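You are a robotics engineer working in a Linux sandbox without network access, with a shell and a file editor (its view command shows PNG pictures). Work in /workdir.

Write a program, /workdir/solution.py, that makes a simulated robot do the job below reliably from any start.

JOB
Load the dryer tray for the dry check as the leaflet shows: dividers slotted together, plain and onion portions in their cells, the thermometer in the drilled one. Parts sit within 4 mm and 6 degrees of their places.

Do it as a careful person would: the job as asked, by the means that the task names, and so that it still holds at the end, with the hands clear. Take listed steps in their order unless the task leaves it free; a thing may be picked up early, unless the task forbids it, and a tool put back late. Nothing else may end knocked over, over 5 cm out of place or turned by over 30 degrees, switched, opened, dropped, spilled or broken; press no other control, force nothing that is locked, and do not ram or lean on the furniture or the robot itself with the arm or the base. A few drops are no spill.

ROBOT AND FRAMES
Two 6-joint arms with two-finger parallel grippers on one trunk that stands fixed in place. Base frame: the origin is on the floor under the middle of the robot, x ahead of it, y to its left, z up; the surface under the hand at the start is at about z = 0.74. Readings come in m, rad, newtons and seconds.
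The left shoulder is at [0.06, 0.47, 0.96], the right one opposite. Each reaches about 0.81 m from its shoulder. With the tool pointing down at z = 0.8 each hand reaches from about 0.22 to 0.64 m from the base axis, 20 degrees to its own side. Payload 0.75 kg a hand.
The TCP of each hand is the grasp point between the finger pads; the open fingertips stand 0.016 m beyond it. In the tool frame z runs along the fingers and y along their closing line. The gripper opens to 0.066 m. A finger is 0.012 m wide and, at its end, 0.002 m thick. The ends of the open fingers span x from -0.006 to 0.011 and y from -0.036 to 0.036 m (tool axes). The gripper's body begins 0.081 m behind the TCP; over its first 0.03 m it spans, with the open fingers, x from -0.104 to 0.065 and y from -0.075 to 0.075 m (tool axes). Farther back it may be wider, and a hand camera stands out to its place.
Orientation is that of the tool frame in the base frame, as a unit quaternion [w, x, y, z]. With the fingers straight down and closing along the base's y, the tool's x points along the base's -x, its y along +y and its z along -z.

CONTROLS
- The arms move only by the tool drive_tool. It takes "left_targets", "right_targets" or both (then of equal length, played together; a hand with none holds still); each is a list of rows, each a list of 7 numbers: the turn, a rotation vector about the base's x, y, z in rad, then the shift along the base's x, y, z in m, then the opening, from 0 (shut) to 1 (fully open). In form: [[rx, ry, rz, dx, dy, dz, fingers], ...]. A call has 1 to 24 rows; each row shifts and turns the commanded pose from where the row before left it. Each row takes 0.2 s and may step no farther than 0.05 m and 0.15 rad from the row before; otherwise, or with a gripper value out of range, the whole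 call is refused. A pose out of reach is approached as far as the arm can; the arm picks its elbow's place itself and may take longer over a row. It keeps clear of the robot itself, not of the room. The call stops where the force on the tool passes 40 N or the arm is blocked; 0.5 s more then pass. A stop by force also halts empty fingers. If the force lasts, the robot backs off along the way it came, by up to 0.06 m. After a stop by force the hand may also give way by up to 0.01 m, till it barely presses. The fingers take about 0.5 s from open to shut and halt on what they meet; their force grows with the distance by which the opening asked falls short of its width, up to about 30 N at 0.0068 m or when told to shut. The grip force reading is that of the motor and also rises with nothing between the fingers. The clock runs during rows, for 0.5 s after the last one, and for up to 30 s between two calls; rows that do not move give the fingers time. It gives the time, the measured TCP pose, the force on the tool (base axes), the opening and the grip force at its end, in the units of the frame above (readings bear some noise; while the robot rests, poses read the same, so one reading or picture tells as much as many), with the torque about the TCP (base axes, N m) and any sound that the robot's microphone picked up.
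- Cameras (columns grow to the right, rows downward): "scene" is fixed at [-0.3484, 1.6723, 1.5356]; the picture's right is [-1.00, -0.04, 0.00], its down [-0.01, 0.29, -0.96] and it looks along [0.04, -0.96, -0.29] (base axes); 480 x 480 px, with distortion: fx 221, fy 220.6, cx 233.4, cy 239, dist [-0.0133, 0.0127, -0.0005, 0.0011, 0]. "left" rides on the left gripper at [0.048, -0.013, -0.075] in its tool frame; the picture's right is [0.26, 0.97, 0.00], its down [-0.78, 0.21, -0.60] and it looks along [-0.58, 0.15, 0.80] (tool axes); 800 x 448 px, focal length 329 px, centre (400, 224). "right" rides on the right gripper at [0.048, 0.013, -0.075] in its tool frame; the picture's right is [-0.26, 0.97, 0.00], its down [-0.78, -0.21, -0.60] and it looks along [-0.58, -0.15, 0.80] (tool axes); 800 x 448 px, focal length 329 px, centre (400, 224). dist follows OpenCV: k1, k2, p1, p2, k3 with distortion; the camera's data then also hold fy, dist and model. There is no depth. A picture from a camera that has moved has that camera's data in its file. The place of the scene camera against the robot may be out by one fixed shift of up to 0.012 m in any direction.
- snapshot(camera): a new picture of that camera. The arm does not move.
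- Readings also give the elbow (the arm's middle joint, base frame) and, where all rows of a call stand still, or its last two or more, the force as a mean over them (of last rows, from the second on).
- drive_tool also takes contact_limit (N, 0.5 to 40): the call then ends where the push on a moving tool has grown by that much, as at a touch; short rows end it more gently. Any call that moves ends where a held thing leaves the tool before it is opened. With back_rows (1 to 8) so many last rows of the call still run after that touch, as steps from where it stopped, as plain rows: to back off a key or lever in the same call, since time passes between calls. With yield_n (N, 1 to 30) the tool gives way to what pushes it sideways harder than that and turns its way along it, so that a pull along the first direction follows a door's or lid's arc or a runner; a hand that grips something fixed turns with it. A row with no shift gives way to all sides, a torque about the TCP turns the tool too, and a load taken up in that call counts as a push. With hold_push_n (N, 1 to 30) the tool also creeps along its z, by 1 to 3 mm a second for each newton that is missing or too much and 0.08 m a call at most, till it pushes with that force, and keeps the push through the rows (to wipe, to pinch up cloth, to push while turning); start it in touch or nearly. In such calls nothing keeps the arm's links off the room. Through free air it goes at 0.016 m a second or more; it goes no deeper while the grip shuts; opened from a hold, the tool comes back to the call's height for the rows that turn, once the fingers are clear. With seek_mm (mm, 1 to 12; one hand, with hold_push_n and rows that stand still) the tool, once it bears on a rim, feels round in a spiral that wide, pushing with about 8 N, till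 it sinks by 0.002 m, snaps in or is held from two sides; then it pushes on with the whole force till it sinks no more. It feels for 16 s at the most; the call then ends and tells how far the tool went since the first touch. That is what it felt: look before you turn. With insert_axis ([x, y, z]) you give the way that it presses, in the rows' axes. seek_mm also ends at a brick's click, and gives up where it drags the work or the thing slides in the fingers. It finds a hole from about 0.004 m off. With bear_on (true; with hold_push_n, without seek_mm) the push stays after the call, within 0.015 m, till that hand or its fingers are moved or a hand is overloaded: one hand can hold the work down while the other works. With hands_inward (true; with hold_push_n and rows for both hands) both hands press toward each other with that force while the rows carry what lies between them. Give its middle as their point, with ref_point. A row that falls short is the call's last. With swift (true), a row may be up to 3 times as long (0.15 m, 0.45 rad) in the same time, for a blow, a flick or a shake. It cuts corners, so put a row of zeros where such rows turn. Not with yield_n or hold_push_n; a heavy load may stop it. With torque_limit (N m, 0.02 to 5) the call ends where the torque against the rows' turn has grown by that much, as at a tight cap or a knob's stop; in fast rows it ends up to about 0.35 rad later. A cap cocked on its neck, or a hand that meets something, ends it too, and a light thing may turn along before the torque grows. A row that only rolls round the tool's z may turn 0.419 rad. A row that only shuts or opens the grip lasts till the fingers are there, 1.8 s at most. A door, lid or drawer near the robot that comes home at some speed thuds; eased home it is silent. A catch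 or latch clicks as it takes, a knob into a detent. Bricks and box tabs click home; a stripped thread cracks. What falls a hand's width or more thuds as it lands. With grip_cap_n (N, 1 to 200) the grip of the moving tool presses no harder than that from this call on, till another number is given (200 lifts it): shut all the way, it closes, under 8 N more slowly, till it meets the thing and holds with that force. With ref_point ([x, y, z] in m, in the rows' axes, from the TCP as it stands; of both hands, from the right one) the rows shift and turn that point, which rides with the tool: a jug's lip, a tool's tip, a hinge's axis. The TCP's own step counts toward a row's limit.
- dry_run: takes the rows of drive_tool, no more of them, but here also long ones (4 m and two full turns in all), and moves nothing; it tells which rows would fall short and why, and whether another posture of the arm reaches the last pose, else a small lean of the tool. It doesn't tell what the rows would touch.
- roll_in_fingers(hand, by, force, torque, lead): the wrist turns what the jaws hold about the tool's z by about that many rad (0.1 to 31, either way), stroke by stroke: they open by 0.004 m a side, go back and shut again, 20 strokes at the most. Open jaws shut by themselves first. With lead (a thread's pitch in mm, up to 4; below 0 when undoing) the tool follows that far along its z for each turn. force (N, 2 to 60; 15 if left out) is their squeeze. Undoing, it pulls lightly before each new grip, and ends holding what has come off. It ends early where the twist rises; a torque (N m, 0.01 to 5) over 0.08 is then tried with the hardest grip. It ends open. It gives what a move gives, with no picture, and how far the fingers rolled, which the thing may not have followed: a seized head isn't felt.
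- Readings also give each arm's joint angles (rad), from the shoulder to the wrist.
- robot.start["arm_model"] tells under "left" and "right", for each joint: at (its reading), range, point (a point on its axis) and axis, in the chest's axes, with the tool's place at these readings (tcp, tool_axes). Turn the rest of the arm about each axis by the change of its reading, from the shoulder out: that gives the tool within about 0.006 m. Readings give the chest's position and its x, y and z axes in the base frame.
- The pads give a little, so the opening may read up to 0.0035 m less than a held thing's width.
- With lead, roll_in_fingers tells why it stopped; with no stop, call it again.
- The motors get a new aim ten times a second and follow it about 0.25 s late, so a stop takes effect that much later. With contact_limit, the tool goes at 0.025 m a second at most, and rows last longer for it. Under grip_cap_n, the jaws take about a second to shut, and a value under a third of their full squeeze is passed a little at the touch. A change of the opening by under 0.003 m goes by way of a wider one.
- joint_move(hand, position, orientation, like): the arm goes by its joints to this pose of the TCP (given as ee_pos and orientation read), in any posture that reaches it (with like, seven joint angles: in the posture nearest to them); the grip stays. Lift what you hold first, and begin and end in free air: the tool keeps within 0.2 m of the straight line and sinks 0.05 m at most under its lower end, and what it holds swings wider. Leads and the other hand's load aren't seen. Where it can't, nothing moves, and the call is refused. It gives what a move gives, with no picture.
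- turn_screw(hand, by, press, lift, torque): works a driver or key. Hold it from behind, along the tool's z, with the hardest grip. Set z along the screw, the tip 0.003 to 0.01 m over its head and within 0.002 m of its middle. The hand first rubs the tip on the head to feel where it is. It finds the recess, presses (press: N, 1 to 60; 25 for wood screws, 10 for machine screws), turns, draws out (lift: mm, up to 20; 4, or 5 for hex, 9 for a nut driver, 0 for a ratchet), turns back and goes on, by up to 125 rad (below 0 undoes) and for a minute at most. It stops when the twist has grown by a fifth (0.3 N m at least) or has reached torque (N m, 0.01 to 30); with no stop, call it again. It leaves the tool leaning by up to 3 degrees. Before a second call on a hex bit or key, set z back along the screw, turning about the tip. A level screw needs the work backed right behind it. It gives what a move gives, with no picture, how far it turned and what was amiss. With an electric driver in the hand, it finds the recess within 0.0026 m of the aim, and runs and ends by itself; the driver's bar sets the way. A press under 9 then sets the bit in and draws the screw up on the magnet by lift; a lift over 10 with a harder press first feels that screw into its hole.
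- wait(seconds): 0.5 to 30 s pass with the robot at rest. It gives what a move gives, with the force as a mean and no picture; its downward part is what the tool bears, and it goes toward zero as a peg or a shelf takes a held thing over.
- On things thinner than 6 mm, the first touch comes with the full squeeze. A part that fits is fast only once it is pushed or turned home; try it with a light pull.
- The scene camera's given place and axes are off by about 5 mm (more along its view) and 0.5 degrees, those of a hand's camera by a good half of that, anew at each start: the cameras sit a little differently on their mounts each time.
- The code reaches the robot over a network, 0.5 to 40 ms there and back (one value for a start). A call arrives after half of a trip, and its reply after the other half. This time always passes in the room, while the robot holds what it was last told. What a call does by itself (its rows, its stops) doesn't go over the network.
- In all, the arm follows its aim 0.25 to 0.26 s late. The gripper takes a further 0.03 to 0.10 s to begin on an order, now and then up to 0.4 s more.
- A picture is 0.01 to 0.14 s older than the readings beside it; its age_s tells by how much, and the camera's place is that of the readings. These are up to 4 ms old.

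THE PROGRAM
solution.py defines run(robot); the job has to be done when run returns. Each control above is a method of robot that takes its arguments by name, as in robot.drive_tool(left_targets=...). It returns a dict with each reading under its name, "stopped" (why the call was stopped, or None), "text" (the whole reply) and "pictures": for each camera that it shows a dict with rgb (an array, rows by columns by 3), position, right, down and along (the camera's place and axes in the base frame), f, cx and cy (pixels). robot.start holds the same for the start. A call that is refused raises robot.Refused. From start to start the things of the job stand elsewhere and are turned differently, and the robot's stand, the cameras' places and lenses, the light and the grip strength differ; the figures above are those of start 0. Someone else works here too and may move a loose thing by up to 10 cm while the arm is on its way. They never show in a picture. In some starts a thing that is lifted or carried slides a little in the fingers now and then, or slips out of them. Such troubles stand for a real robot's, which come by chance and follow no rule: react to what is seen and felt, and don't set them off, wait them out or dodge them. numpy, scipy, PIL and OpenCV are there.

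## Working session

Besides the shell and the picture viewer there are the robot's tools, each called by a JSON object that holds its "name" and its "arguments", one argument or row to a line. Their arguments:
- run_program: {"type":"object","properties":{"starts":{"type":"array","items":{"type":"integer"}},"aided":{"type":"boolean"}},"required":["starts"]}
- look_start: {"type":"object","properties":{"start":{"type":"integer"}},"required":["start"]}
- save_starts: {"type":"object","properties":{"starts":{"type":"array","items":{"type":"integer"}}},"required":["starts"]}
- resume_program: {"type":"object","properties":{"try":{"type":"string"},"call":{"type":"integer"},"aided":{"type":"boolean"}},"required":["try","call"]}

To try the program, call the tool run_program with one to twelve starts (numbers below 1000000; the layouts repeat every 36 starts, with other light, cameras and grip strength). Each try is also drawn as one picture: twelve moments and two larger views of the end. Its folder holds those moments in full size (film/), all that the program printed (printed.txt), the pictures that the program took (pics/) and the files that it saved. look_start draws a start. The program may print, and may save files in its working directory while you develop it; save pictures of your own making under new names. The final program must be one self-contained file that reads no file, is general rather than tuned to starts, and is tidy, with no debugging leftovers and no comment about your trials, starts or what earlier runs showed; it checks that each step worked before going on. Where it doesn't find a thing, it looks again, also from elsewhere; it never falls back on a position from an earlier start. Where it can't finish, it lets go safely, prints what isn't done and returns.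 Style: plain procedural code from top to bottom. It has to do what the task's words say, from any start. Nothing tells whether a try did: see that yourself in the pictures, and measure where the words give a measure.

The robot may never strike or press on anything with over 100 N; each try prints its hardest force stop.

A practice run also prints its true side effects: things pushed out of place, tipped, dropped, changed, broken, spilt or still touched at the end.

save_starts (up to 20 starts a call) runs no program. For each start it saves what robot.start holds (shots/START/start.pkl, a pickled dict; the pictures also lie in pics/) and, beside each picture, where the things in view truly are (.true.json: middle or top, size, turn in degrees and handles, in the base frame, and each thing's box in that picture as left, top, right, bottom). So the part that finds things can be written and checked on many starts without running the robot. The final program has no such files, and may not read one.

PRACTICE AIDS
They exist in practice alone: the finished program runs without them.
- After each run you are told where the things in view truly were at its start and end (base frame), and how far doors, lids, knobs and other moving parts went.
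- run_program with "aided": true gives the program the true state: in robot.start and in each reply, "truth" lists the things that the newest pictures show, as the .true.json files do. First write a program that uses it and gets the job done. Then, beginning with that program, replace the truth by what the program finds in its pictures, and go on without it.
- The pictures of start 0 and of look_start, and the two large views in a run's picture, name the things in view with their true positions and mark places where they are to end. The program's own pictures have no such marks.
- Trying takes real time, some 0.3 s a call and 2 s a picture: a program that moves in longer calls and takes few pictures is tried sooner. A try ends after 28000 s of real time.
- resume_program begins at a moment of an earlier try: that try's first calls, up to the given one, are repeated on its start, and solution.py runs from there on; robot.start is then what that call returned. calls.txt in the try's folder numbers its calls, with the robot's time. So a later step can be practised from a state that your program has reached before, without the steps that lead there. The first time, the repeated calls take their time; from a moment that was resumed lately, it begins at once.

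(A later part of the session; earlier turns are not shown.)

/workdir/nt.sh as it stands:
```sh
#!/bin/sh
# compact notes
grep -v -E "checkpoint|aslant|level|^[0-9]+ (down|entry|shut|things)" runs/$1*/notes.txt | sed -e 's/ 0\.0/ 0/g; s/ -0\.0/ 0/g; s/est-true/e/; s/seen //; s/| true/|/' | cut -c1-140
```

```bash
cd /workdir && grep -v checkpoint runs/028_start14/notes.txt | sed -n '/^425 == plan/,/^520/p' | cut -c1-170; head -5 runs/028_start14/notes.txt; cat mm.py
```

```text
425 == plan onion none gap 0.016 wanted 0.130
428 before thermo 0.5 -0.4 0.0 0.0 -0.0 -0.1 seen 0.49 at 412.2 402.1 763.5 tilt 90.8 ([0.413, 0.384, 0.763], 92)
430 down thermometer -1.7 0.1 0.1 
431 shut thermometer -1.0 0.4 1.1 w 27.7 65.6
436 held thermo -0.4 0.6 -0.0 -0.0 -0.3 -0.4 seen 0.41 at 401.7 404.0 792.3 tilt 91.3 ([0.408, 0.417, 0.792], 92)
437 entry thermometer -0.1 -0.7 -0.2 
438 lower thermometer -0.7 -0.1 -1.1 
442 placed thermo 0.8 0.1 1.1 -0.2 -0.2 -0.0
442 == plan onion none gap 0.024 wanted 0.130
446 before tray -0.8 0.5 0.0 -0.0 -0.0 0.1 seen 0.92/0.83 n104 | true 571 121 758 y-90 t0 est-true -1.9 4.1 0.9 y0.2
448 down tray 1.0 -0.1 -1.0 
449 shut tray 0.9 0.8 1.0 w 6.3 6.4
454 slid tray -1.9 0.2 -1.2 
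459 slid to tray 0.9 -0.4 0.0 -0.0 -0.0 -0.4 seen 0.83/0.92 n140 | true 548 120 758 y-91 t0 est-true -2.0 4.7 1.0 y0.7
459 == plan onion none gap 0.002 wanted 0.106
464 before thermo 1.1 -1.1 -0.0 0.0 0.0 -0.7 seen 0.51 at 404.6 402.8 763.5 tilt 90.7
470 down thermometer -0.9 -2.1 -1.0 
471 shut thermometer -1.1 -2.3 -0.3 w 27.8 65.8
475 held thermo -0.8 0.4 2.0 -0.1 2.8 -0.5 seen 0.50 at 403.1 403.1 790.4 tilt 93.6
479 entry thermometer 0.1 -0.2 1.4 
480 lower thermometer 0.5 -0.4 -2.2 
484 placed thermo -0.5 0.4 2.2 -0.1 -0.0 -0.0
484 == plan onion none gap 0.003 wanted 0.106
487 before thermo 0.0 1.2 0.0 -0.0 0.0 -0.1 seen 0.52 at 402.3 405.4 764.7 tilt 90.6
491 down thermometer -0.6 -1.1 -0.6 
492 shut thermometer -0.6 -1.1 -0.4 w 27.7 65.8
496 held thermo 0.3 1.0 1.1 0.1 2.3 0.6 seen 0.51 at 402.0 402.3 789.0 tilt 92.8
497 entry thermometer -0.4 -0.5 -0.2 
498 lower thermometer 0.5 -0.1 -1.5 
502 placed thermo -0.5 0.1 1.5 -0.0 -0.0 -0.1
502 == plan onion none gap 0.003 wanted 0.106
505 before thermo -0.4 -0.8 0.1 -0.0 0.0 -0.1 seen 0.53 at 401.7 403.1 764.1 tilt 90.6
507 down thermometer 1.7 0.9 -0.2 
508 shut thermometer 2.2 0.8 0.6 w 27.7 65.8
512 held thermo 0.1 0.7 0.1 0.0 2.4 0.3 seen 0.49 at 401.3 403.6 792.1 tilt 92.9
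513 entry thermometer -0.2 0.4 0.7 
514 lower thermometer -0.1 0.6 -1.7 
518 placed thermo 0.1 -0.6 1.7 -0.2 -0.1 0.1
518 == plan onion none gap 0.002 wanted 0.106
521 before thermo 0.2 -0.8 0.1 -0.0 -0.0 0.7 seen 0.51 at 403.0 402.4 764.3 tilt 90.3
525 down thermometer -0.4 -1.1 -1.2 
526 shut thermometer -0.1 -1.0 -0.7 w 28.2 65.8
530 held thermo 0.2 0.9 0.0 0.1 1.3 0.5 seen 0.50 at 403.0 403.6 791.3 tilt 91.5
531 entry thermometer -0.7 -0.1 -0.8 
532 lower thermometer 0.6 -0.5 -2.0 
536 placed thermo -0.6 0.5 2.0 0.1 -0.1 0.1
536 == plan onion none gap 0.003 wanted 0.106
539 before thermo -0.5 -0.4 0.0 -0.0 0.0 -0.3 seen 0.53 at 401.7 403.9 764.5 tilt 90.4
541 down thermometer 0.0 1.2 0.2 
542 shut thermometer -0.0 0.9 0.5 w 27.7 65.8
546 held thermo 0.5 0.6 0.3 0.1 2.2 0.5 seen 0.47 at 401.4 403.9 792.1 tilt 92.5
547 entry thermometer 0.9 -0.8 1.5 
548 lower thermometer -1.0 0.1 -1.7 
552 placed thermo 1.0 -0.1 1.7 -0.2 -0.1 -0.1
552 == plan onion none gap 0.001 wanted 0.106
555 before thermo 0.3 -1.4 -0.0 0.0 -0.0 0.3 seen 0.52 at 404.1 402.3 764.2 tilt 90.2
558 down thermometer -0.0 0.2 0.4 
559 shut thermometer 0.7 0.2 0.4 w 28.0 65.8
563 held thermo 0.2 0.7 -0.1 0.0 2.0 0.3 seen 0.50 at 402.3 403.7 791.4 tilt 92.1
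564 entry thermometer -0.4 -0.4 -0.6 
565 lower thermometer 0.5 0.5 -1.5 
569 placed thermo -0.5 -0.5 1.5 -0.2 0.3 0.2
569 == plan onion none gap 0.003 wanted 0.106
572 before thermo -0.2 -1.6 -0.0 0.0 0.0 -0.3 seen 0.52 at 402.0 401.7 763.9 tilt 90.0
574 down thermometer 0.6 -0.6 -0.4 
575 shut thermometer 0.4 -0.7 -0.0 w 27.9 65.8
579 held thermo 0.5 0.7 0.5 0.0 3.0 0.3 seen 0.50 at 404.2 404.0 792.2 tilt 92.8
580 entry thermometer 0.2 -0.9 0.4 
581 lower thermometer 0.2 -0.4 -1.3 
585 placed thermo -0.2 0.3 1.3 -0.2 -0.1 -0.1
585 == plan onion none gap 0.003 wanted 0.106
589 before thermo -1.5 -1.9 0.1 0.0 0.0 2.0 seen 0.48 at 401.0 402.3 763.8 tilt 89.8
591 down thermometer 0.5 -0.4 -0.3 
592 shut thermometer 0.3 -0.3 -0.0 w 27.8 65.8
596 held thermo -0.7 0.5 -0.3 0.1 -3.9 0.6 seen 0.36 at 402.4 405.8 793.2 tilt 94.1
597 entry thermometer -0.0 0.5 0.8 
598 lower thermometer 0.3 0.3 -1.9 
602 placed thermo -0.3 -0.4 1.9 -0.0 -0.1 -0.0
602 == plan onion none gap 0.003 wanted 0.106
605 before thermo -0.1 -2.0 -0.0 -0.0 0.0 0.5 seen 0.50 at 402.3 401.4 764.3 tilt 89.8
607 down thermometer -0.5 0.2 -1.1 
608 shut thermometer -0.4 -0.1 -1.0 w 27.9 65.8
612 held thermo -1.1 0.5 0.6 0.1 -3.7 0.7 seen 0.36 at 402.9 405.9 792.7 tilt 93.3
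613 entry thermometer -0.4 0.4 0.6 
614 lower thermometer 0.0 0.1 -1.7 
618 placed thermo -0.1 -0.1 1.7 -0.3 0.2 0.3
618 == plan onion none gap 0.003 wanted 0.106
621 before thermo -0.2 -1.7 -0.0 -0.0 0.0 0.5 seen 0.46 at 402.4 402.0 764.1 tilt 89.5
624 down thermometer 0.5 0.4 -0.4 
625 shut thermometer 0.2 0.4 -0.2 w 27.8 65.8
629 held thermo -0.1 0.5 -0.3 0.1 -3.9 0.4 seen 0.37 at 401.4 403.1 792.1 tilt 93.3
630 entry thermometer -0.6 0.0 -0.4 
631 lower thermometer -0.5 -0.1 -2.2 
635 placed thermo 0.5 0.0 2.2 -0.4 -0.1 0.3
635 == plan onion none gap 0.002 wanted 0.106
638 before thermo -0.2 -2.2 0.0 0.0 -0.0 0.0 seen 0.44 at 403.0 401.7 764.7 tilt 89.1
640 down thermometer 0.2 0.5 -0.2 
641 shut thermometer 0.9 0.5 0.5 w 27.7 65.8
645 held thermo -1.1 0.3 0.4 0.1 -4.8 0.6 seen 0.36 at 402.1 406.5 791.6 tilt 94.2
647 entry thermometer 0.3 0.5 0.8 
648 lower thermometer 1.1 -0.5 -2.2 
652 placed thermo -1.2 0.5 2.2 0.0 0.4 0.4
652 == plan onion none gap 0.004 wanted 0.106
655 before thermo -0.2 -2.2 0.0 0.0 -0.0 0.0 seen 0.46 at 401.4 402.2 764.7 tilt 89.1
661 down thermometer 0.1 0.2 -0.7 
662 shut thermometer -0.2 0.3 0.1 w 28.0 65.8
666 held thermo -0.3 0.3 -0.1 -0.0 -4.3 -0.1 seen 0.36 at 401.8 405.4 792.9 tilt 93.4
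667 entry thermometer -0.8 0.2 -1.4 
668 lower thermometer 0.0 -0.1 -2.7 
672 placed thermo 0.1 0.1 2.7 -0.0 -0.5 0.2
672 == plan onion none gap 0.003 wanted 0.106
675 before thermo -0.4 -2.4 -0.0 -0.0 0.0 0.3 seen 0.46 at 402.4 401.4 765.2 tilt 89.1
677 down thermometer -1.3 1.2 -1.1 
678 shut thermometer -1.9 1.0 -1.3 w 27.7 65.8
682 held thermo -1.3 0.6 0.5 -0.0 -3.8 -0.2 seen 0.36 at 401.2 405.6 791.5 tilt 92.8
685 entry thermometer 0.1 -0.9 1.2 
686 lower thermometer 1.4 0.9 -2.5 
690 placed thermo -1.4 -0.9 2.5 -0.2 -0.1 -0.3
690 == plan onion none gap 0.004 wanted 0.106
693 before thermo -0.2 -1.6 -0.0 -0.0 -0.0 -0.3 seen 0.45 at 401.1 401.3 764.9 tilt 89.0
695 down thermometer 1.1 -0.1 1.0 
696 shut thermometer 2.1 0.0 1.9 w 27.7 65.8
700 held thermo -1.2 0.5 0.4 -0.1 -4.9 -0.5 seen 0.36 at 400.7 405.2 791.5 tilt 93.9
701 entry thermometer -0.9 0.6 -0.3 
702 lower thermometer 0.3 0.4 -1.8 
706 placed thermo -0.3 -0.4 1.8 -0.1 -0.1 0.3
706 == plan onion none gap 0.003 wanted 0.106
709 before thermo 0.5 -2.9 -0.1 0.0 0.0 0.6 seen 0.47 at 403.0 400.5 764.2 tilt 88.9
711 down thermometer 1.5 0.3 0.7 
712 shut thermometer 1.2 0.4 0.7 w 27.6 65.8
716 held thermo -2.4 0.3 0.9 0.1 -5.1 0.8 seen 0.36 at 403.6 406.0 792.1 tilt 93.8
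717 entry thermometer -0.1 -0.8 0.1 
718 lower thermometer 1.6 0.3 -0.8 
722 placed thermo -1.6 -0.3 0.8 -0.0 0.2 0.2
722 == plan onion none gap 0.005 wanted 0.106
725 before thermo -0.1 -2.9 0.0 0.0 0.0 0.3 seen 0.49 at 400.9 400.7 763.3 tilt 88.9
728 down thermometer 1.0 0.1 -1.2 
729 shut thermometer 0.9 0.5 -0.8 w 27.8 65.8
733 held thermo -0.1 0.5 -0.9 0.0 -4.4 0.2 seen 0.36 at 401.7 404.9 793.3 tilt 93.3
734 entry thermometer -0.7 0.7 -0.9 
735 lower thermometer 0.4 -0.2 -1.7 
739 placed thermo -0.4 0.2 1.7 0.1 0.1 0.1
739 == plan onion none gap 0.004 wanted 0.106
742 before thermo 0.2 -2.2 0.1 -0.0 0.0 0.1 seen 0.47 at 402.5 401.8 764.3 tilt 88.9
745 down thermometer -0.3 -0.6 -1.9 
746 shut thermometer -0.3 -0.8 -0.9 w 27.4 65.8
750 held thermo -1.2 0.6 0.2 0.0 -4.1 0.1 seen 0.36 at 402.2 405.1 792.4 tilt 93.0
751 entry thermometer 0.5 -0.3 -0.0 
752 lower thermometer -0.1 -0.2 -1.7 
756 placed thermo 0.1 0.2 1.7 -0.0 0.1 0.1
756 == plan onion none gap 0.003 wanted 0.106
759 before thermo 0.4 -2.0 -0.0 -0.0 0.0 0.2 seen 0.43 at 403.2 402.1 764.1 tilt 88.9
761 down thermometer -2.0 -0.8 -0.7 
762 shut thermometer -1.7 -0.9 -0.5 w 27.5 65.8
766 held thermo -2.4 1.8 0.0 -0.1 -0.1 -0.3 seen 0.35 at 400.0 406.7 793.2 tilt 88.7
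768 entry thermometer 0.7 -0.2 2.4 
769 lower thermometer 0.5 -0.7 -0.6 
773 placed thermo -0.4 0.7 0.6 0.1 -0.1 -0.2
773 == plan onion none gap 0.004 wanted 0.106
776 before thermo -1.1 -1.4 0.1 -0.0 -0.0 -0.2 seen 0.46 at 401.2 403.1 763.1 tilt 89.0
778 down thermometer 1.0 -0.4 0.1 
779 shut thermometer 0.9 -0.5 0.3 w 28.0 65.8
783 held thermo -2.5 0.2 -2.3 0.0 -5.3 0.3 seen 0.32 at 402.1 407.0 795.2 tilt 94.3
784 entry thermometer -0.2 0.9 -0.3 
785 lower thermometer 0.2 0.2 -3.3 
789 placed thermo -0.2 -0.2 3.3 0.0 0.1 -0.1
789 == plan onion none gap 0.004 wanted 0.106
792 before thermo -0.2 -2.2 0.0 0.0 -0.0 0.0 seen 0.46 at 402.3 401.5 765.8 tilt 89.0
794 down thermometer -1.1 -0.3 -0.4 
795 shut thermometer -0.7 -0.4 -0.1 w 27.7 65.8
799 held thermo -1.3 0.4 1.0 0.0 -4.1 0.2 seen 0.36 at 402.1 405.3 792.1 tilt 93.0
800 entry thermometer 0.4 -0.4 0.3 
801 lower thermometer 0.5 0.2 -3.0 
805 placed thermo -0.5 -0.2 3.0 -0.1 -0.1 0.1
805 == plan onion none gap 0.004 wanted 0.106
808 before thermo -0.2 -1.6 -0.0 -0.0 -0.0 -0.3 seen 0.44 at 402.0 401.9 765.4 tilt 88.9
811 down thermometer -0.5 0.2 -2.8 
812 shut thermometer -0.2 -0.1 -1.8 w 27.6 65.8
816 held thermo -1.2 0.7 1.5 -0.0 -4.0 -0.2 seen 0.39 at 400.2 406.2 789.2 tilt 92.7
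817 entry thermometer 0.8 -0.9 1.9 
818 lower thermometer -1.8 0.9 -3.0 
822 placed thermo 1.9 -0.9 3.0 -0.3 -0.3 0.0
822 == plan onion none gap 0.001 wanted 0.106
825 before thermo 0.0 -2.6 -0.0 -0.0 -0.0 -0.0 seen 0.47 at 404.6 400.2 765.5 tilt 88.7
827 down thermometer 0.9 0.8 0.2 
828 shut thermometer 0.7 0.7 0.3 w 27.7 65.8
832 held thermo -0.5 0.3 0.5 0.0 -4.3 0.1 seen 0.36 at 401.6 404.5 792.0 tilt 92.9
833 entry thermometer -0.2 0.6 1.0 
834 lower thermometer -0.5 -0.4 -2.9 
838 placed thermo 0.5 0.4 2.9 -0.2 -0.0 -0.1
838 == plan onion none gap 0.003 wanted 0.106
841 before thermo -0.2 -2.2 0.0 0.0 -0.0 0.0 seen 0.47 at 403.1 402.0 765.4 tilt 88.5
843 down thermometer 0.1 0.5 0.2 
844 shut thermometer -0.4 0.5 0.4 w 27.6 65.8
848 held thermo -1.2 0.4 0.7 0.0 -4.5 0.3 seen 0.36 at 401.8 404.6 792.1 tilt 92.9
849 entry thermometer -0.4 0.1 -1.1 
850 lower thermometer -0.1 0.3 -2.6 
854 placed thermo 0.2 -0.3 2.6 -0.3 -0.2 0.1
854 == plan onion none gap 0.003 wanted 0.106
857 before thermo 0.1 -1.6 -0.0 -0.0 -0.0 -0.1 seen 0.47 at 403.0 401.9 765.1 tilt 88.3
860 down thermometer 1.9 1.4 -0.5 
861 shut thermometer 1.9 1.4 -0.2 w 27.8 65.8
865 held thermo -1.4 0.6 0.7 0.0 -4.9 0.0 seen 0.37 at 402.6 404.9 791.7 tilt 92.9
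867 entry thermometer -0.2 -0.4 0.5 
868 lower thermometer 0.1 0.9 -1.8 
872 placed thermo -0.2 -0.9 1.8 -0.3 0.1 0.2
872 == plan onion none gap 0.004 wanted 0.106
875 before thermo -0.2 -3.3 -0.0 -0.0 -0.0 -0.1 seen 0.44 at 402.3 399.6 764.3 tilt 88.0
877 down thermometer 0.3 -0.6 -1.0 
878 shut thermometer 0.0 -0.5 -0.5 w 27.9 65.8
882 held thermo -1.3 0.6 0.0 -0.0 -4.6 -0.1 seen 0.38 at 401.8 405.2 792.8 tilt 92.6
887 entry thermometer 1.8 -0.3 2.4 
888 lower thermometer 1.2 0.4 -2.3 
892 placed thermo -1.2 -0.3 2.3 0.1 -0.0 -0.0
892 == plan onion none gap 0.005 wanted 0.106
895 before thermo 0.0 -2.5 0.1 -0.0 0.0 0.1 seen 0.47 at 401.6 400.9 765.0 tilt 88.2
897 down thermometer 0.3 -0.4 -0.3 
898 shut thermometer 0.3 -0.4 -0.1 w 27.5 65.8
902 held thermo -1.3 0.5 1.0 0.1 -4.1 0.5 seen 0.36 at 402.7 405.2 791.3 tilt 92.1
903 entry thermometer 0.6 -0.8 0.8 
904 lower thermometer -1.4 -0.2 -1.7 
908 placed thermo 1.4 0.2 1.7 0.1 -0.4 0.3
908 == plan onion none gap 0.002 wanted 0.106
911 before thermo -0.2 -2.2 0.0 0.0 -0.0 0.0 seen 0.48 at 404.0 401.8 764.3 tilt 88.3
913 down thermometer 0.3 -0.5 0.0 
914 shut thermometer 0.5 -0.5 0.2 w 27.7 65.8
918 held thermo -0.8 0.5 -0.1 0.1 -4.3 0.4 seen 0.36 at 401.6 405.0 792.6 tilt 92.6
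919 entry thermometer 0.7 0.4 -0.1 
920 lower thermometer -1.0 -0.0 -2.2 
924 placed thermo 1.0 0.0 2.2 -0.0 -0.2 0.2
924 == plan onion none gap 0.003 wanted 0.106
927 before thermo -0.2 -2.2 0.0 0.0 -0.0 0.0 seen 0.45 at 403.6 401.7 764.7 tilt 88.3
929 down thermometer 0.7 -0.0 0.2 
930 shut thermometer 1.1 -0.1 1.3 w 28.0 65.8
934 held thermo -0.4 0.1 -0.0 0.0 -4.3 0.1 seen 0.34 at 402.7 403.3 791.5 tilt 92.6
939 entry thermometer -1.9 -0.7 -0.7 
940 lower thermometer 0.8 0.7 -2.8 
944 placed thermo -0.7 -0.8 2.8 -0.2 -0.2 0.2
944 == plan onion none gap 0.004 wanted 0.106
947 before thermo -0.2 -2.2 0.0 0.0 -0.0 0.0 seen 0.46 at 401.8 400.9 765.4 tilt 88.1
953 down thermometer 0.8 0.3 -1.5 
954 shut thermometer 1.0 0.6 -0.7 w 27.4 65.8
958 held thermo -1.6 0.5 1.8 0.0 -5.1 0.1 seen 0.35 at 401.2 404.3 790.4 tilt 93.5
959 entry thermometer 0.3 -0.3 -0.6 
960 lower thermometer 0.6 -1.2 -1.6 
964 placed thermo -0.6 1.2 1.6 -0.1 0.0 0.1
964 == plan onion none gap 0.004 wanted 0.106
967 before thermo 0.0 -2.5 0.1 -0.0 0.0 0.1 seen 0.43 at 402.1 402.5 764.3 tilt 88.1
969 down thermometer 0.0 0.3 -1.0 
970 shut thermometer -0.2 0.2 -0.5 w 27.3 65.8
974 held thermo -0.7 0.5 0.3 0.0 -4.6 0.2 seen 0.36 at 400.6 405.4 791.4 tilt 92.8
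978 entry thermometer -0.7 0.6 1.0 
979 lower thermometer 0.2 -2.0 -2.9 
983 placed thermo -0.2 1.9 2.9 -0.1 0.0 -0.3
983 == plan onion none gap 0.004 wanted 0.106
986 before thermo -0.2 -3.3 -0.0 -0.0 -0.0 -0.1 seen 0.45 at 402.3 402.5 765.4 tilt 87.9
988 down thermometer 0.0 0.4 -0.3 
989 shut thermometer -0.2 1.1 -0.1 w 27.9 65.8
993 held thermo -0.8 0.7 1.2 0.0 -5.4 0.1 seen 0.36 at 400.1 403.6 791.0 tilt 93.1
998 entry thermometer -1.4 0.4 0.0 
999 lower thermometer 0.2 0.5 -2.2 
1003 placed thermo -0.1 -0.5 2.2 -0.0 -0.3 -0.0
1003 == plan onion none gap 0.004 wanted 0.106
1006 before thermo -0.3 -2.9 0.1 -0.0 -0.0 -0.1 seen 0.47 at 402.3 400.4 764.8 tilt 87.9
1009 down thermometer 1.1 -0.1 -1.2 
1010 shut thermometer 1.5 0.1 -0.0 w 27.8 65.8
1014 held thermo -1.9 0.5 1.0 0.0 -5.5 0.1 seen 0.35 at 401.3 406.7 791.3 tilt 93.6
1019 entry thermometer -1.1 0.6 1.0 
1020 lower thermometer 1.6 -0.4 -1.6 
1024 placed thermo -1.7 0.4 1.6 -0.2 0.3 -0.1
1024 == plan onion none gap 0.005 wanted 0.106
1027 before thermo 0.3 -2.8 -0.1 0.0 -0.0 -0.1 seen 0.44 at 401.3 401.4 764.0 tilt 87.7
1029 down thermometer 0.1 -0.2 -1.1 
1030 shut thermometer -0.2 -0.0 -0.9 w 27.7 65.8
1034 held thermo -1.0 0.5 0.6 0.0 -4.4 0.2 seen 0.39 at 400.3 404.8 790.8 tilt 91.9
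1035 entry thermometer 0.3 0.6 -1.0 
1036 lower thermometer -0.7 0.5 -1.1 
1040 placed thermo 0.7 -0.6 1.1 -0.2 0.1 0.2
1040 == plan onion none gap 0.003 wanted 0.106
1043 before thermo -0.2 -2.2 0.0 0.0 -0.0 0.0 seen 0.47 at 403.2 401.1 763.7 tilt 87.5
1046 down thermometer 0.2 0.8 -0.7 
1047 shut thermometer 0.1 1.0 -0.5 w 27.5 65.8
1051 held thermo -1.3 0.5 0.6 0.1 -5.1 0.5 seen 0.35 at 400.4 405.7 792.5 tilt 92.4
1052 entry thermometer 0.5 -0.2 0.6 
1053 lower thermometer -1.7 1.0 -1.2 
1057 placed thermo 1.8 -1.0 1.2 -0.1 -0.3 -0.1
< truncated lines 287-556 >
...8 403.7 790.2 tilt 90.4
1660 entry thermometer -1.1 0.7 1.3 
1661 lower thermometer -0.5 -0.4 -1.0 
1665 placed thermo 0.6 0.4 1.0 0.0 -0.2 0.1
1665 == plan onion none gap 0.002 wanted 0.106
1668 before thermo 0.9 -0.9 0.1 -0.0 -0.0 -0.0 seen 0.48 at 404.2 403.3 763.8 tilt 84.3
1672 down thermometer -0.2 -0.4 -1.4 
1673 shut thermometer -0.0 -0.5 -1.2 w 28.1 65.8
1677 held thermo 1.3 0.4 -2.7 -0.0 6.4 0.5 seen 0.45 at 402.2 406.1 796.0 tilt 90.7
1678 entry thermometer -0.5 0.6 -1.3 
1679 lower thermometer -0.8 -0.5 -2.1 
1683 placed thermo 0.8 0.5 2.1 -0.3 -0.1 0.3
1683 == plan onion none gap 0.002 wanted 0.106
1686 before thermo 1.8 -3.9 -0.0 -0.0 -0.2 -1.7 seen 0.51 at 405.4 400.4 764.8 tilt 84.0
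1692 down thermometer 0.1 0.1 -1.2 
1693 shut thermometer 0.5 -0.2 -1.0 w 28.0 65.8
1697 held thermo -0.4 0.4 0.6 0.0 4.7 0.8 seen 0.43 at 402.4 402.9 793.3 tilt 88.4
1698 entry thermometer -0.8 0.8 0.3 
1699 lower thermometer 1.6 -1.0 -0.8 
1703 placed thermo -1.6 1.0 0.8 -0.1 0.3 -0.0
1703 == plan onion none gap 0.004 wanted 0.106
1706 before thermo 1.7 -1.4 0.2 -0.0 -0.0 -0.1 seen 0.48 at 402.8 403.4 763.8 tilt 83.8
1708 down thermometer 1.7 0.1 -0.1 
1709 shut thermometer 2.6 0.3 1.0 w 28.0 65.8
1713 held thermo 0.7 0.7 -0.4 -0.0 9.0 0.6 seen 0.44 at 401.7 404.2 792.4 tilt 92.7
1716 entry thermometer 0.4 -0.1 1.8 
1717 lower thermometer 0.4 -0.8 -1.5 
1721 placed thermo -0.4 0.8 1.5 -0.1 0.1 0.3
1721 == plan onion none gap 0.003 wanted 0.106
1724 before thermo -0.2 -3.3 -0.0 -0.0 -0.0 -0.1 seen 0.50 at 402.1 401.3 764.3 tilt 83.7
1727 down thermometer -0.2 0.4 -0.6 
1728 shut thermometer 0.9 0.9 0.3 w 28.1 65.8
1732 held thermo -0.5 0.9 -0.0 0.0 7.6 1.1 seen 0.46 at 401.8 403.4 792.2 tilt 91.4
1737 entry thermometer 1.1 0.3 2.4 
1738 lower thermometer -0.5 -0.4 -2.0 
1742 placed thermo 0.5 0.4 2.0 0.1 -0.1 -0.3
1742 == plan onion none gap 0.002 wanted 0.106
1745 before thermo 1.2 -2.0 -0.2 -0.0 0.0 0.0 seen 0.51 at 404.4 402.2 764.6 tilt 83.8
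1748 down thermometer 2.2 -0.1 -0.7 
1749 shut thermometer 1.9 -0.2 0.1 w 27.8 65.8
1753 held thermo 0.6 0.8 0.3 -0.0 8.4 -0.0 seen 0.45 at 402.2 403.4 792.9 tilt 92.4
1758 entry thermometer -1.3 0.1 -0.1 
1759 lower thermometer -0.0 0.6 -1.5 
1763 placed thermo 0.0 -0.6 1.5 -0.3 -0.2 0.2
1763 == plan onion none gap 0.002 wanted 0.106
1766 before thermo -1.0 -3.2 0.0 -0.0 -0.0 -0.0 seen 0.48 at 401.8 400.0 764.3 tilt 83.5
1768 down thermometer -2.4 0.2 -1.2 
1769 shut thermometer -1.0 0.2 -0.0 w 27.8 65.8
1773 held thermo 0.2 0.9 0.2 0.0 9.5 0.8 seen 0.47 at 400.6 403.6 790.8 tilt 92.9
1778 entry thermometer 1.3 -0.1 1.5 
1779 lower thermometer -2.8 0.8 -2.2 
1783 placed thermo 2.9 -0.9 2.2 -0.2 -0.3 -0.2
1783 == plan onion none gap -0.001 wanted 0.106
1786 before thermo 0.9 -3.6 0.2 0.0 -0.0 -0.0 seen 0.47 at 406.5 399.3 765.3 tilt 83.3
1790 down thermometer 0.1 0.7 -0.5 
1791 shut thermometer 1.0 0.5 0.7 w 28.2 65.8
1795 held thermo -1.2 0.4 3.4 0.0 5.8 0.5 seen 0.43 at 401.7 402.3 789.6 tilt 88.9
1797 entry thermometer 0.4 -0.6 -0.1 
1798 lower thermometer 0.2 0.6 -0.0 
1802 placed thermo -0.3 -0.6 0.0 -0.1 0.2 -0.2
1802 == plan onion none gap 0.003 wanted 0.106
1805 before thermo 1.0 1.1 0.1 -0.0 -0.0 -0.1 seen 0.47 at 403.4 404.3 762.9 tilt 83.2
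1809 down thermometer 0.2 -0.3 -0.8 
1810 shut thermometer 1.0 -0.5 -0.3 w 27.9 65.8
1814 held thermo 1.0 0.4 0.6 -0.0 5.2 -0.2 seen 0.41 at 402.5 403.7 791.0 tilt 88.2
1815 entry thermometer 0.5 -0.4 -0.8 
1816 lower thermometer 2.0 0.7 -0.1 
1820 placed thermo -2.1 -0.7 0.1 0.1 0.3 -0.0
1820 == plan onion none gap 0.004 wanted 0.106
1823 before thermo 0.8 -2.4 0.1 0.0 0.0 0.0 seen 0.49 at 401.4 400.7 763.0 tilt 83.3
1826 down thermometer 0.3 -0.6 0.1 
1827 shut thermometer 0.5 -1.0 0.7 w 28.0 65.8
1831 held thermo 0.1 0.4 0.0 -0.0 5.8 0.3 seen 0.40 at 401.6 405.3 791.3 tilt 89.2
1833 entry thermometer 0.7 -0.1 1.1 
1834 lower thermometer 0.8 -0.0 -0.8 
1838 placed thermo -0.8 0.0 0.8 0.0 0.2 0.1
1838 == plan onion none gap 0.003 wanted 0.106
1841 before thermo 2.5 -1.0 -0.1 0.0 0.0 0.1 seen 0.46 at 404.4 402.9 763.6 tilt 83.3
1846 down thermometer 1.2 -0.3 -0.4 
1847 shut thermometer 0.7 -0.3 0.1 w 27.9 65.8
1851 held thermo -0.1 0.6 0.9 0.0 6.5 -0.0 seen 0.43 at 402.9 404.3 792.8 tilt 89.8
1856 entry thermometer 1.2 -0.0 2.8 
1857 lower thermometer -1.6 0.9 -2.3 
1861 placed thermo 1.6 -0.9 2.3 -0.1 -0.2 -0.2
1861 == plan onion none gap 0.001 wanted 0.106
1864 before thermo 1.8 -0.7 0.1 0.0 -0.0 -0.1 seen 0.47 at 406.2 402.2 765.2 tilt 83.2
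1868 down thermometer 1.1 -0.8 -0.6 
1869 shut thermometer 1.7 -1.0 0.7 w 27.8 65.8
1873 held thermo -1.1 0.4 3.2 0.0 4.9 0.3 seen 0.44 at 402.1 402.9 789.0 tilt 88.2
1878 entry thermometer -3.9 0.3 -1.7 
1879 lower thermometer 2.2 -0.0 0.4 
1883 placed thermo -2.2 0.0 -0.4 0.1 0.0 -0.2
1883 == plan onion none gap 0.004 wanted 0.106
1886 before thermo 1.4 -1.5 -0.1 -0.0 -0.0 -0.0 seen 0.48 at 402.0 402.3 762.3 tilt 83.3
1889 down thermometer -0.1 -1.2 -0.7 
1890 shut thermometer 0.0 -1.6 0.6 w 27.8 65.8
1894 held thermo 2.3 0.9 -1.3 -0.0 10.1 0.8 seen 0.49 at 404.8 406.6 795.0 tilt 93.4
1895 entry thermometer 0.4 0.9 -0.8 
1896 lower thermometer -3.1 -0.6 -1.4 
1900 placed thermo 3.2 0.6 1.4 0.1 -0.2 -0.0
1900 == plan onion none gap -0.001 wanted 0.106
1903 before thermo -0.2 -3.3 -0.0 -0.0 -0.0 -0.1 seen 0.46 at 405.6 401.2 764.2 tilt 83.4
1905 down thermometer -0.2 0.8 1.0 
1906 shut thermometer 0.5 1.0 1.7 w 27.6 65.8
1910 held thermo 0.7 0.9 -0.7 -0.0 8.9 0.6 seen 0.45 at 402.1 403.9 794.2 tilt 92.1
1914 entry thermometer 0.6 -0.5 1.6 
1915 lower thermometer 1.5 0.1 -2.1 
1919 placed thermo -1.6 -0.1 2.0 -0.2 0.4 -0.0
1919 == plan onion none gap 0.004 wanted 0.106
1922 before thermo -0.0 -4.0 0.0 -0.0 -0.0 -0.3 seen 0.50 at 401.1 399.7 764.9 tilt 83.1
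1926 down thermometer 0.7 -1.4 -1.7 
1927 shut thermometer 0.4 -1.4 -1.5 w 27.8 65.8
1931 held thermo 0.8 0.2 1.4 0.0 8.4 -0.9 seen 0.45 at 401.9 406.6 791.7 tilt 91.6
1934 entry thermometer 0.0 -0.1 0.9 
1935 lower thermometer -0.4 -0.3 -1.1 
1939 placed thermo 0.5 0.3 1.1 -0.1 -0.2 -0.0
1939 == plan onion none gap 0.002 wanted 0.106
1942 before thermo 0.5 -3.1 -0.2 -0.0 -0.0 -0.0 seen 0.47 at 403.7 401.0 763.8 tilt 83.1
1944 down thermometer 0.5 0.1 1.1 
1945 shut thermometer 0.9 0.2 1.3 w 27.8 65.8
1949 held thermo 0.4 1.0 -0.7 -0.0 9.9 1.1 seen 0.48 at 403.4 404.0 791.7 tilt 93.1
1954 entry thermometer -1.7 0.1 0.1 
1955 lower thermometer -0.2 0.0 -1.2 
1959 placed thermo 0.2 0.0 1.2 0.1 0.1 0.1
1959 == plan onion none gap 0.002 wanted 0.106
1962 before thermo -0.2 -4.0 0.0 -0.0 -0.1 -0.5 seen 0.49 at 402.6 399.8 764.1 tilt 83.1
1965 down thermometer -0.1 -0.6 -1.4 
1966 shut thermometer 0.1 -0.7 -0.8 w 28.0 65.8
1970 held thermo 1.5 0.8 -0.6 -0.0 9.1 0.7 seen 0.47 at 402.7 406.0 792.5 tilt 92.1
1975 entry thermometer -0.4 -0.9 0.2 
1976 lower thermometer 0.0 0.7 -2.0 
1980 placed thermo 0.0 -0.7 2.0 -0.1 -0.5 -0.5
1980 == plan onion none gap 0.002 wanted 0.106
1983 before thermo -0.3 -3.5 0.3 -0.0 -0.0 -0.1 seen 0.50 at 402.4 399.6 765.1 tilt 83.1
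1987 down thermometer 0.4 0.1 -0.6 
1988 shut thermometer 0.3 0.1 -0.3 w 27.7 65.8
1992 held thermo 1.6 0.5 -0.7 0.0 7.4 0.7 seen 0.44 at 401.5 406.3 793.8 tilt 90.6
1995 entry thermometer -0.2 -0.0 1.3 
1996 lower thermometer -0.0 -0.1 -2.7 
2000 placed thermo 0.1 0.0 2.7 -0.3 -0.3 0.1
2000 == plan onion none gap 0.002 wanted 0.106
2003 before thermo -0.2 -3.3 -0.0 -0.0 -0.0 -0.1 seen 0.47 at 402.5 400.6 765.5 tilt 82.9
2005 down thermometer 0.7 0.8 -1.1 
2006 shut thermometer 1.1 0.6 -0.5 w 28.0 65.8
2010 held thermo -0.1 0.7 0.4 0.0 8.3 0.6 seen 0.42 at 403.8 403.4 792.7 tilt 91.3
2015 entry thermometer -2.8 -0.6 -0.2 
2016 lower thermometer 0.0 -0.8 -2.5 
2020 placed thermo -0.0 0.8 2.5 -0.1 0.2 0.1
2020 == plan onion none gap 0.002 wanted 0.106
2023 before thermo 0.0 -3.7 -0.1 -0.0 -0.0 -0.1 seen 0.49 at 402.7 400.9 765.2 tilt 82.7
2025 down thermometer 0.5 1.2 -0.6 
2026 shut thermometer 0.8 1.1 0.2 w 27.9 65.8
2030 held thermo 1.3 0.7 0.2 0.0 8.7 0.3 seen 0.44 at 403.7 403.4 793.0 tilt 91.6
2032 entry thermometer -0.9 -0.5 -0.9 
2033 lower thermometer -0.3 0.4 -2.0 
2037 placed thermo 0.3 -0.4 2.0 0.0 -0.2 -0.2
2037 == plan onion none gap 0.001 wanted 0.106
2040 before thermo 0.4 -4.0 0.0 -0.0 0.0 -0.0 seen 0.50 at 403.4 399.4 764.9 tilt 82.7
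2045 down thermometer -0.1 -0.8 -0.6 
2046 shut thermometer -0.3 -0.9 -0.3 w 27.8 65.8
2050 held thermo -0.8 0.6 1.3 -0.0 9.9 -0.0 seen 0.46 at 403.0 401.3 792.3 tilt 92.7
2055 entry thermometer -1.1 1.8 0.4 
2056 lower thermometer -0.3 -1.8 -2.0 
2060 placed thermo 0.3 1.8 2.0 -0.0 0.1 0.1
2060 == plan onion none gap 0.001 wanted 0.106
2063 before thermo 1.2 -2.3 -0.0 -0.0 -0.1 -1.1 seen 0.48 at 404.2 403.3 764.8 tilt 82.7
2066 down thermometer 1.3 0.5 0.2 
2067 shut thermometer 2.0 0.6 1.0 w 28.0 65.8
2071 held thermo 0.6 0.0 0.2 -0.0 7.5 0.1 seen 0.41 at 401.4 404.8 793.7 tilt 90.4
2073 entry thermometer -0.5 -0.3 0.9 
2074 lower thermometer 2.1 0.8 -1.6 
2078 placed thermo -2.1 -0.8 1.6 -0.1 -0.3 -0.3
2078 == plan onion none gap 0.004 wanted 0.106
2081 before thermo -0.2 -3.3 -0.1 0.0 0.0 0.0 seen 0.48 at 400.5 399.7 764.3 tilt 82.7
2085 down thermometer 0.6 0.5 -0.6 
2086 shut thermometer 1.6 0.7 0.5 w 27.8 65.8
2090 held thermo 0.3 0.7 -0.4 0.0 7.8 -0.8 seen 0.44 at 402.3 430.0 792.4 tilt 90.2
2095 entry thermometer -1.5 0.8 0.5 
2096 lower thermometer 1.9 0.2 -1.8 
2100 placed thermo -1.9 -0.2 1.8 -0.0 -0.0 -0.0
2100 == plan onion none gap 0.003 wanted 0.106
2103 before thermo 1.3 -2.9 0.1 -0.0 -0.2 -1.3 seen 0.46 at 402.2 425.8 764.7 tilt 82.6
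2107 down thermometer 0.9 0.7 0.3 
2108 shut thermometer 0.7 0.5 0.6 w 27.8 65.8
2112 held thermo 0.8 0.8 -0.3 0.0 9.7 1.1 seen 0.44 at 403.7 429.5 792.9 tilt 92.3
2117 entry thermometer -1.4 -0.1 0.8 
2118 lower thermometer 1.3 1.2 -2.1 
2122 placed thermo -1.3 -1.2 2.1 0.1 0.1 -0.0
2122 == plan onion none gap 0.003 wanted 0.106
2125 before thermo 0.7 -4.2 -0.1 -0.0 0.0 0.1 seen 0.46 at 402.1 423.4 764.9 tilt 82.7
2127 down thermometer -0.6 -1.2 -1.7 
2128 shut thermometer -0.2 -1.1 -0.2 w 28.3 65.8
2132 held thermo -3.6 1.6 1.9 0.0 3.0 -0.5 seen 0.42 at 402.0 425.3 791.4 tilt 85.3
2137 entry thermometer -0.1 0.1 0.7 
2138 lower thermometer 0.4 -0.9 -0.3 
2142 placed thermo -0.4 0.9 0.4 -0.1 -0.1 -0.3
2142 == plan onion none gap 0.002 wanted 0.106
2145 before thermo -1.9 1.8 -0.0 -0.0 -0.3 -2.2 seen 0.46 at 400.4 431.5 763.2 tilt 82.7
2147 down thermometer -0.7 0.7 0.1 
2148 shut thermometer -1.6 1.8 0.7 w 27.7 65.8
2152 held thermo -0.9 0.6 -1.1 0.0 5.4 0.4 seen 0.43 at 402.3 426.9 793.6 tilt 87.9
2157 entry thermometer -1.8 -0.7 0.4 
2158 lower thermometer 1.6 0.5 -1.0 
2162 placed thermo -1.6 -0.5 1.0 -0.0 -0.2 -0.2
2162 == plan onion none gap 0.003 wanted 0.106
2165 before thermo 1.9 -2.3 0.0 -0.0 0.0 0.0 seen 0.45 at 403.0 426.0 763.9 tilt 82.7
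2167 down thermometer -1.4 0.5 -0.8 
2168 shut thermometer -0.7 0.6 -0.0 w 28.1 65.8
2172 held thermo -0.8 0.5 0.9 -0.0 6.6 0.2 seen 0.41 at 402.6 428.2 793.4 tilt 89.3
2174 entry thermometer 0.8 -0.3 2.4 
2175 lower thermometer 0.9 -0.2 -0.3 
2179 placed thermo -0.9 0.2 0.3 -0.1 0.2 -0.2
2179 == plan onion none gap 0.002 wanted 0.106
2182 before thermo -0.4 -0.8 0.1 -0.0 -0.0 -0.1 seen 0.45 at 401.4 428.2 763.2 tilt 82.5
2184 down thermometer 0.4 -1.4 -0.0 
2185 shut thermometer 0.3 -1.5 0.2 w 28.0 65.8
2189 held thermo -1.8 1.5 1.1 -0.0 6.8 0.3 seen 0.41 at 402.7 426.4 791.3 tilt 89.3
2194 entry thermometer -3.0 -1.2 1.1 
2195 lower thermometer 1.1 -0.1 -1.4 
2199 placed thermo -1.1 0.1 1.4 -0.2 0.0 -0.3
2199 == plan onion none gap 0.002 wanted 0.106
2202 before thermo 0.5 0.3 0.0 -0.0 -0.3 -2.0 seen 0.46 at 402.2 429.1 764.3 tilt 82.4
2206 down thermometer 0.7 0.0 -1.0 
2207 shut thermometer 0.6 -0.2 -0.4 w 27.9 65.8
2211 held thermo 1.1 0.3 -0.3 0.0 7.8 0.1 seen 0.41 at 402.8 430.2 792.2 tilt 90.0
2216 entry thermometer 1.1 0.4 1.5 
2217 lower thermometer -0.3 -0.2 -1.6 
2221 placed thermo 0.4 0.1 1.6 -0.4 -0.2 -0.2
2221 == plan onion none gap 0.001 wanted 0.106
2224 before thermo 0.9 -3.6 -0.0 -0.0 -0.1 -0.9 seen 0.51 at 404.0 425.4 764.4 tilt 82.0
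2226 down thermometer -0.6 -1.2 -1.2 
2227 shut thermometer 0.2 -2.2 0.4 w 28.0 65.8
2231 held thermo 0.2 0.3 -0.1 -0.0 6.1 0.5 seen 0.42 at 401.6 428.7 792.5 tilt 88.1
2233 entry thermometer 0.6 -0.9 1.1 
2234 lower thermometer 0.8 -0.1 -1.4 
2238 placed thermo -0.8 0.0 1.4 -0.3 0.1 -0.1
2238 == plan onion none gap 0.002 wanted 0.106
2241 before thermo 1.9 -2.3 -0.2 0.0 -0.0 -0.1 seen 0.47 at 403.8 426.6 764.1 tilt 81.7
2243 down thermometer -1.4 -0.2 -0.8 
2244 shut thermometer -0.6 0.2 0.6 w 27.9 65.8
2248 held thermo -2.1 1.2 0.6 0.0 8.3 0.7 seen 0.45 at 403.4 427.3 793.0 tilt 90.2
2253 entry thermometer -3.3 -0.3 1.2 
2254 lower thermometer 1.9 -0.1 -0.1 
2258 placed thermo -1.9 0.2 0.1 0.3 -0.2 -0.3
2258 == plan onion none gap 0.003 wanted 0.106
2261 before thermo -2.1 -2.0 0.1 -0.0 -0.0 -0.1 seen 0.44 at 398.7 427.0 763.0 tilt 82.0
2264 down thermometer -1.3 -0.3 -0.8 
2265 shut thermometer -1.6 0.3 -0.4 w 28.1 65.8
2269 held thermo 1.2 0.6 0.5 -0.0 8.0 0.8 seen 0.40 at 401.5 431.1 791.4 tilt 90.1
2272 entry thermometer -0.2 -0.6 1.3 
2273 lower thermometer 1.5 0.9 -0.3 
2277 placed thermo -1.5 -0.9 0.3 -0.0 0.1 -0.1
2277 == plan onion none gap 0.002 wanted 0.106
2280 before thermo 1.3 -2.9 0.1 -0.0 -0.1 -0.6 seen 0.48 at 402.5 424.9 763.2 tilt 82.0
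2282 down thermometer -0.7 0.3 -1.0 
2283 shut thermometer 1.2 0.2 0.7 w 27.1 65.8
2287 held thermo 1.5 0.9 -3.4 0.0 6.8 0.5 seen 0.42 at 403.0 430.3 795.0 tilt 88.7
2292 entry thermometer -0.5 0.9 1.8 
2293 lower thermometer 1.1 -1.7 -2.2 
2297 placed thermo -1.1 1.7 2.2 0.0 0.1 -0.0
2297 == plan onion none gap 0.002 wanted 0.106
2300 before thermo -1.5 -1.2 -0.1 -0.0 -0.0 -0.0 seen 0.43 at 400.0 429.2 765.0 tilt 82.0
2302 down thermometer -0.4 -0.0 -1.2 
2303 shut thermometer 1.6 -0.3 0.1 w 27.9 65.8
2307 held thermo -0.3 0.8 -1.1 0.0 9.9 1.6 seen 0.49 at 403.1 428.4 794.8 tilt 92.1
2310 entry thermometer -0.1 0.3 0.8 
2311 lower thermometer 1.8 0.3 -2.1 
2315 placed thermo -1.9 -0.3 2.1 0.2 0.4 -0.4
0 checkpoint
38 spot 416.0 390.0 756.0 -> 411.7 402.5 763.5 tilt 91 0.10/0.11 0.34/0.50 0.22/0.32 ([0.413, 0.384, 0.763], 92)
38 checkpoint
38 == plan long none gap 0.005 wanted 0.187
42 before long -0.3 0.6 -0.0 -0.0 0.0 0.4 seen 0.79/0.87 n304 | true -0 -148 -2 y0 t0 est-true -0.7 0.3 -0.5 y0.4
import sys,cv2,numpy as np,glob
# mm.py run cols scale names...
run=glob.glob(f'runs/{sys.argv[1]}*')[0];cols=int(sys.argv[2]);sc=float(sys.argv[3]);ims=[]
for n in sys.argv[4:]:
    n,_,j=n.partition('_')
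    for f in sorted(glob.glob(f'{run}/m{int(n):04d}_{j or "*"}.jpg')): ims.append(cv2.resize(cv2.imread(f),None,fx=sc,fy=sc,interpolation=cv2.INTER_AREA if sc<1 else cv2.INTER_CUBIC))
while len(ims)%cols: ims.append(np.zeros_like(ims[0]))
cv2.imwrite('v/m.png',np.vstack([np.hstack(ims[i:i+cols]) for i in range(0,len(ims),cols)]))
```

```bash
cd /workdir && ./nt.sh 028_start53 | grep -E "placed|slid|inspect|TROUBLE|^   |by turns|found" | cut -c1-110 | grep -v "^   cross" | head -90
```

```text
60 placed long 0.6 -0.9 -0.2 0 0 -0.1 0.90/0.97 n247 | 1 1 1 y0 t0 e -0.1 -0.3 -0.7 y-0.1
88 placed cross -0.6 0 0 0 0 0.2 0.84/0.98 n200 | 51 1 1 y-90 t0 e -0.9 -1.1 -0.7 y0.1
112 placed cross -0.6 -0.3 -0.1 0 0 0.1 0.68/0.97 n217 | -48 3 1 y90 t0 e 0 -2.8 -0.7 y-0.0
151 placed cross -0.6 -1.5 -0.1 0 0 -0.2 0.93/0.98 n231 | 148 2 1 y89 t0 e 1.9 -2.2 -0.8 y0.7
155 TROUBLE the cross is not where it was 
164 found cross  0.63/0.13 n439 | -142 -215 -2 y0 t0 e 24.5 -2.0 -0.8 y-0.4
164 found cross  0.86/0.98 n411 | -142 -215 -2 y0 t0 e 4.6 -1.9 -0.7 y-0.1
189 placed cross -0.2 -0.4 0 0 0 0.1 0.87/0.98 n197 | -150 3 1 y-90 t0 e 6.1 -2.1 -0.7 y0.3
220 inspect tray-home 0.1 0.3 0 0 0 0 0.57
   long 0 0 off -2.1 2.9 -0.4 y-0.1 0.83/0.95 BAD true -2.0 3.0 0.5
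232 slid long -0.4 0.3 2.4 
237 slid to long -0.3 -3.1 0 0 0 -0.3 0.77/0.49 n219 | 0 -1 1 y0 t0 e 0.4 1.4 -0.5 y-0.1
267 inspect tray-home 1.0 0.1 -0.1 0 0 -0.2 0.56
   long 0 0 off -0.1 -0.9 -0.2 y-0.0 0.81/0.93 ok true 0 -1.0 0.5
288 placed portion 0.6 0.2 -0.1 0 0 0.1 0.93/0.96 n69 | -98 48 4 y0 t0 e -0.6 -0.6 -0.6 y0.1
307 placed portion -0.2 0.7 -0.1 0 0 0.2 0.94/0.96 n76 | -100 -46 4 y0 t0 e 0.9 -1.0 -0.6 y0.2
323 placed portion 0.8 0.4 -0.1 0 0 0.7 0.74/0.50 n75 | -196 49 4 y1 t0 e -1.2 -1.5 -0.6 y-0.3
340 placed portion 2.0 0.5 -0.1 0 0 0.4 0.68/0.72 n92 | -197 -44 4 y180 t0 e -0.3 -0.8 -0.6 y0.4
356 slid tray -1.5 -1.1 -3.3 
361 slid to tray 1.8 1.7 0 0 0 0.3 0.86/0.92 n148 | 444 28 758 y-90 t0 e -2.1 -1.3 0.6 y-0.2
379 placed portion -0.7 -0.7 -0.1 0 0 0.4 0.89/0.75 n49 | 1 46 4 y180 t0 e -0.3 0.1 -0.6 y0.4
398 placed portion 0.7 1.3 -0.1 0 0 0.6 0.88/0.69 n61 | -2 -46 4 y180 t0 e 0.7 -0.1 -0.6 y0.6
420 placed portion 0 1.1 -0.1 0 0 0.6 0.88/0.64 n60 | 99 47 4 y180 t0 e -1.7 -0.2 -0.6 y0.6
441 placed portion 0.1 0.7 -0.1 0 0 0 0.88/0.60 n59 | 98 -47 4 y0 t0 e -0.3 0.3 -0.6 y0.0
460 placed portion 2.1 4.8 -0.1 0 0 -0.9 0.76/0.56 n74 | 196 48 4 y-1 t0 e -4.0 0.9 -0.6 y0.1
479 placed portion 0.4 -0.1 -0.1 0 0 -0.3 0.81/0.65 n75 | 197 -47 4 y-1 t0 e -0.1 0.6 -0.6 y0.7
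509 inspect tray-home -83.9 1.6 0 0 0 0.1 0.90
   long 0 0 off 0 -0.9 -0.1 y-0.1 0.75/0.96 ok true 0 -1.0 0.5
   plain -98.4 46.8 off -0.8 0.5 -0.1 y-0.1 0.97/0.97 ok true -0.6 1.2 0.5
   drilled 196.8 -46.8 off 0.4 0.3 -0.1 y-0.3 0.91/0.84 ok 
   onion 0 -46.8 off -3.2 0.9 -0.1 y0.5 0.92/0.85 BAD true -2.0 0.8 0.5
   plain -196.8 46.8 off -0.5 0.7 -0.1 y1.1 0.97/0.99 ok true -0.2 1.2 0.5
   plain -196.8 -46.8 off -0.5 2.1 -0.1 y0.1 0.87/0.93 ok true -0.2 2.8 0.5
   onion 196.8 46.8 off -1.6 2.0 -0.1 y-1.0 0.97/0.99 ok 
   plain -98.4 -46.8 off -1.3 0.3 -0.1 y-0.3 0.87/0.95 ok true -0.6 0.8 0.5
   onion 98.4 -46.8 off -0.3 0.1 -0.1 y0.3 0.93/0.95 ok 
   onion 98.4 46.8 off 0.9 0.1 -0.1 y0.5 0.96/0.95 ok true 0.6 0.2 0.5
   onion 0 46.8 off 1.1 -0.4 -0.1 y0.2 0.95/0.96 ok true 1.0 -0.8 0.5
518 slid portion 0.8 0.7 0.5 
522 slid to portion -0.7 -0.9 0 0 0 0 0.85/0.69 n75 | 2 -47 4 y180 t0 e -1.1 -0.5 -0.5 y-0.0
552 inspect tray-home -83.9 1.6 0.1 0 0 0.1 0.90
   long 0 0 off 0 -0.8 -0.1 y-0.1 0.75/0.95 ok true 0 -1.0 0.5
   plain -98.4 46.8 off -0.8 0.6 -0.1 y-0.0 0.97/0.99 ok true -0.6 1.2 0.5
   drilled 196.8 -46.8 off 0.3 0.2 -0.1 y-0.5 0.90/0.86 ok 
   onion 0 -46.8 off 3.0 -0.8 0 y0.2 0.93/0.88 ok true 2.0 -0.2 0.5
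   plain -196.8 46.8 off -0.5 0.7 -0.1 y1.1 0.98/0.99 ok true -0.2 1.2 0.5
   plain -196.8 -46.8 off -0.5 2.2 -0.1 y0.0 0.88/0.92 ok true -0.2 2.8 0.5
   onion 196.8 46.8 off -1.5 2.0 -0.1 y-1.2 0.96/0.97 ok 
   plain -98.4 -46.8 off -1.5 0.4 -0.1 y-0.3 0.88/0.97 ok true -0.6 0.8 0.5
   onion 98.4 -46.8 off -0.2 0 -0.1 y0.3 0.90/0.97 ok 
   onion 98.4 46.8 off 1.1 0.2 -0.1 y0.3 0.96/0.95 ok true 0.6 0.2 0.5
   onion 0 46.8 off 1.2 -0.3 -0.1 y0.3 0.93/0.95 ok true 1.0 -0.8 0.5
564 slid tray 0.7 -1.1 0.2 
569 slid to tray 0 0.7 0 0 0 -0.2 0.77/0.88 n115 | 528 27 758 y-90 t0 e -2.7 -1.4 0.7 y-0.8
582 slid tray 1.1 -0.8 0.1 
587 slid to tray 0.3 0.3 0 0 0 -0.2 0.75/0.88 n120 | 529 27 758 y-90 t0 e -2.8 -1.5 0.7 y-0.8
634 placed thermo -0.5 -0.7 0.5 -0.1 -0.3 -0.1
664 found cross  0.45/0.82 n209 | 49 -1 1 y-90 t0 e 0.6 0 -0.8 y0.6
664 inspect tray-home 0.6 0.7 0.1 0 0 -0.2 0.59
   long 0 0 off 0.1 -1.0 0 y-0.1 0.90/0.92 ok true 0 -1.0 0.5
   plain -98.4 46.8 off -1.0 1.0 -0.1 y-0.5 0.96/0.96 ok true -0.6 1.2 0.5
   drilled 196.8 -46.8 off 1.0 0.3 -0.1 y-1.0 0.95/0.98 ok 
   onion 0 -46.8 off 2.1 -0.3 0.1 y0.1 0.96/0.97 ok true 2.0 -1.2 0.5
   plain -196.8 46.8 off -0.5 0.8 0 y0.9 0.98/0.99 ok true -0.2 2.2 0.5
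   plain -196.8 -46.8 off -0.1 2.1 -0.1 y0.1 0.97/0.98 ok true -0.2 3.8 0.5
   onion 196.8 46.8 off -1.6 2.0 -0.1 y-0.8 0.95/0.99 ok true -0.8 0.2 0.5
   plain -98.4 -46.8 off -1.2 0.6 -0.1 y-0.2 0.97/0.99 ok true -1.6 1.8 0.5
   onion 98.4 -46.8 off -0.5 0.1 0 y-0.0 0.95/0.98 ok 
   onion 98.4 46.8 off 0.5 -0.2 -0.1 y0.9 0.95/0.94 ok true 0.6 -0.8 0.5
   onion 0 46.8 off 1.2 -0.3 -0.1 y0.3 0.92/0.86 ok true 1.0 -0.8 0.5
671 found thermo -0.3 -2.7 -1.2 4.2 -2.4 0 0.57 at 477.1 -174.1 791.0 tilt 4.8
```

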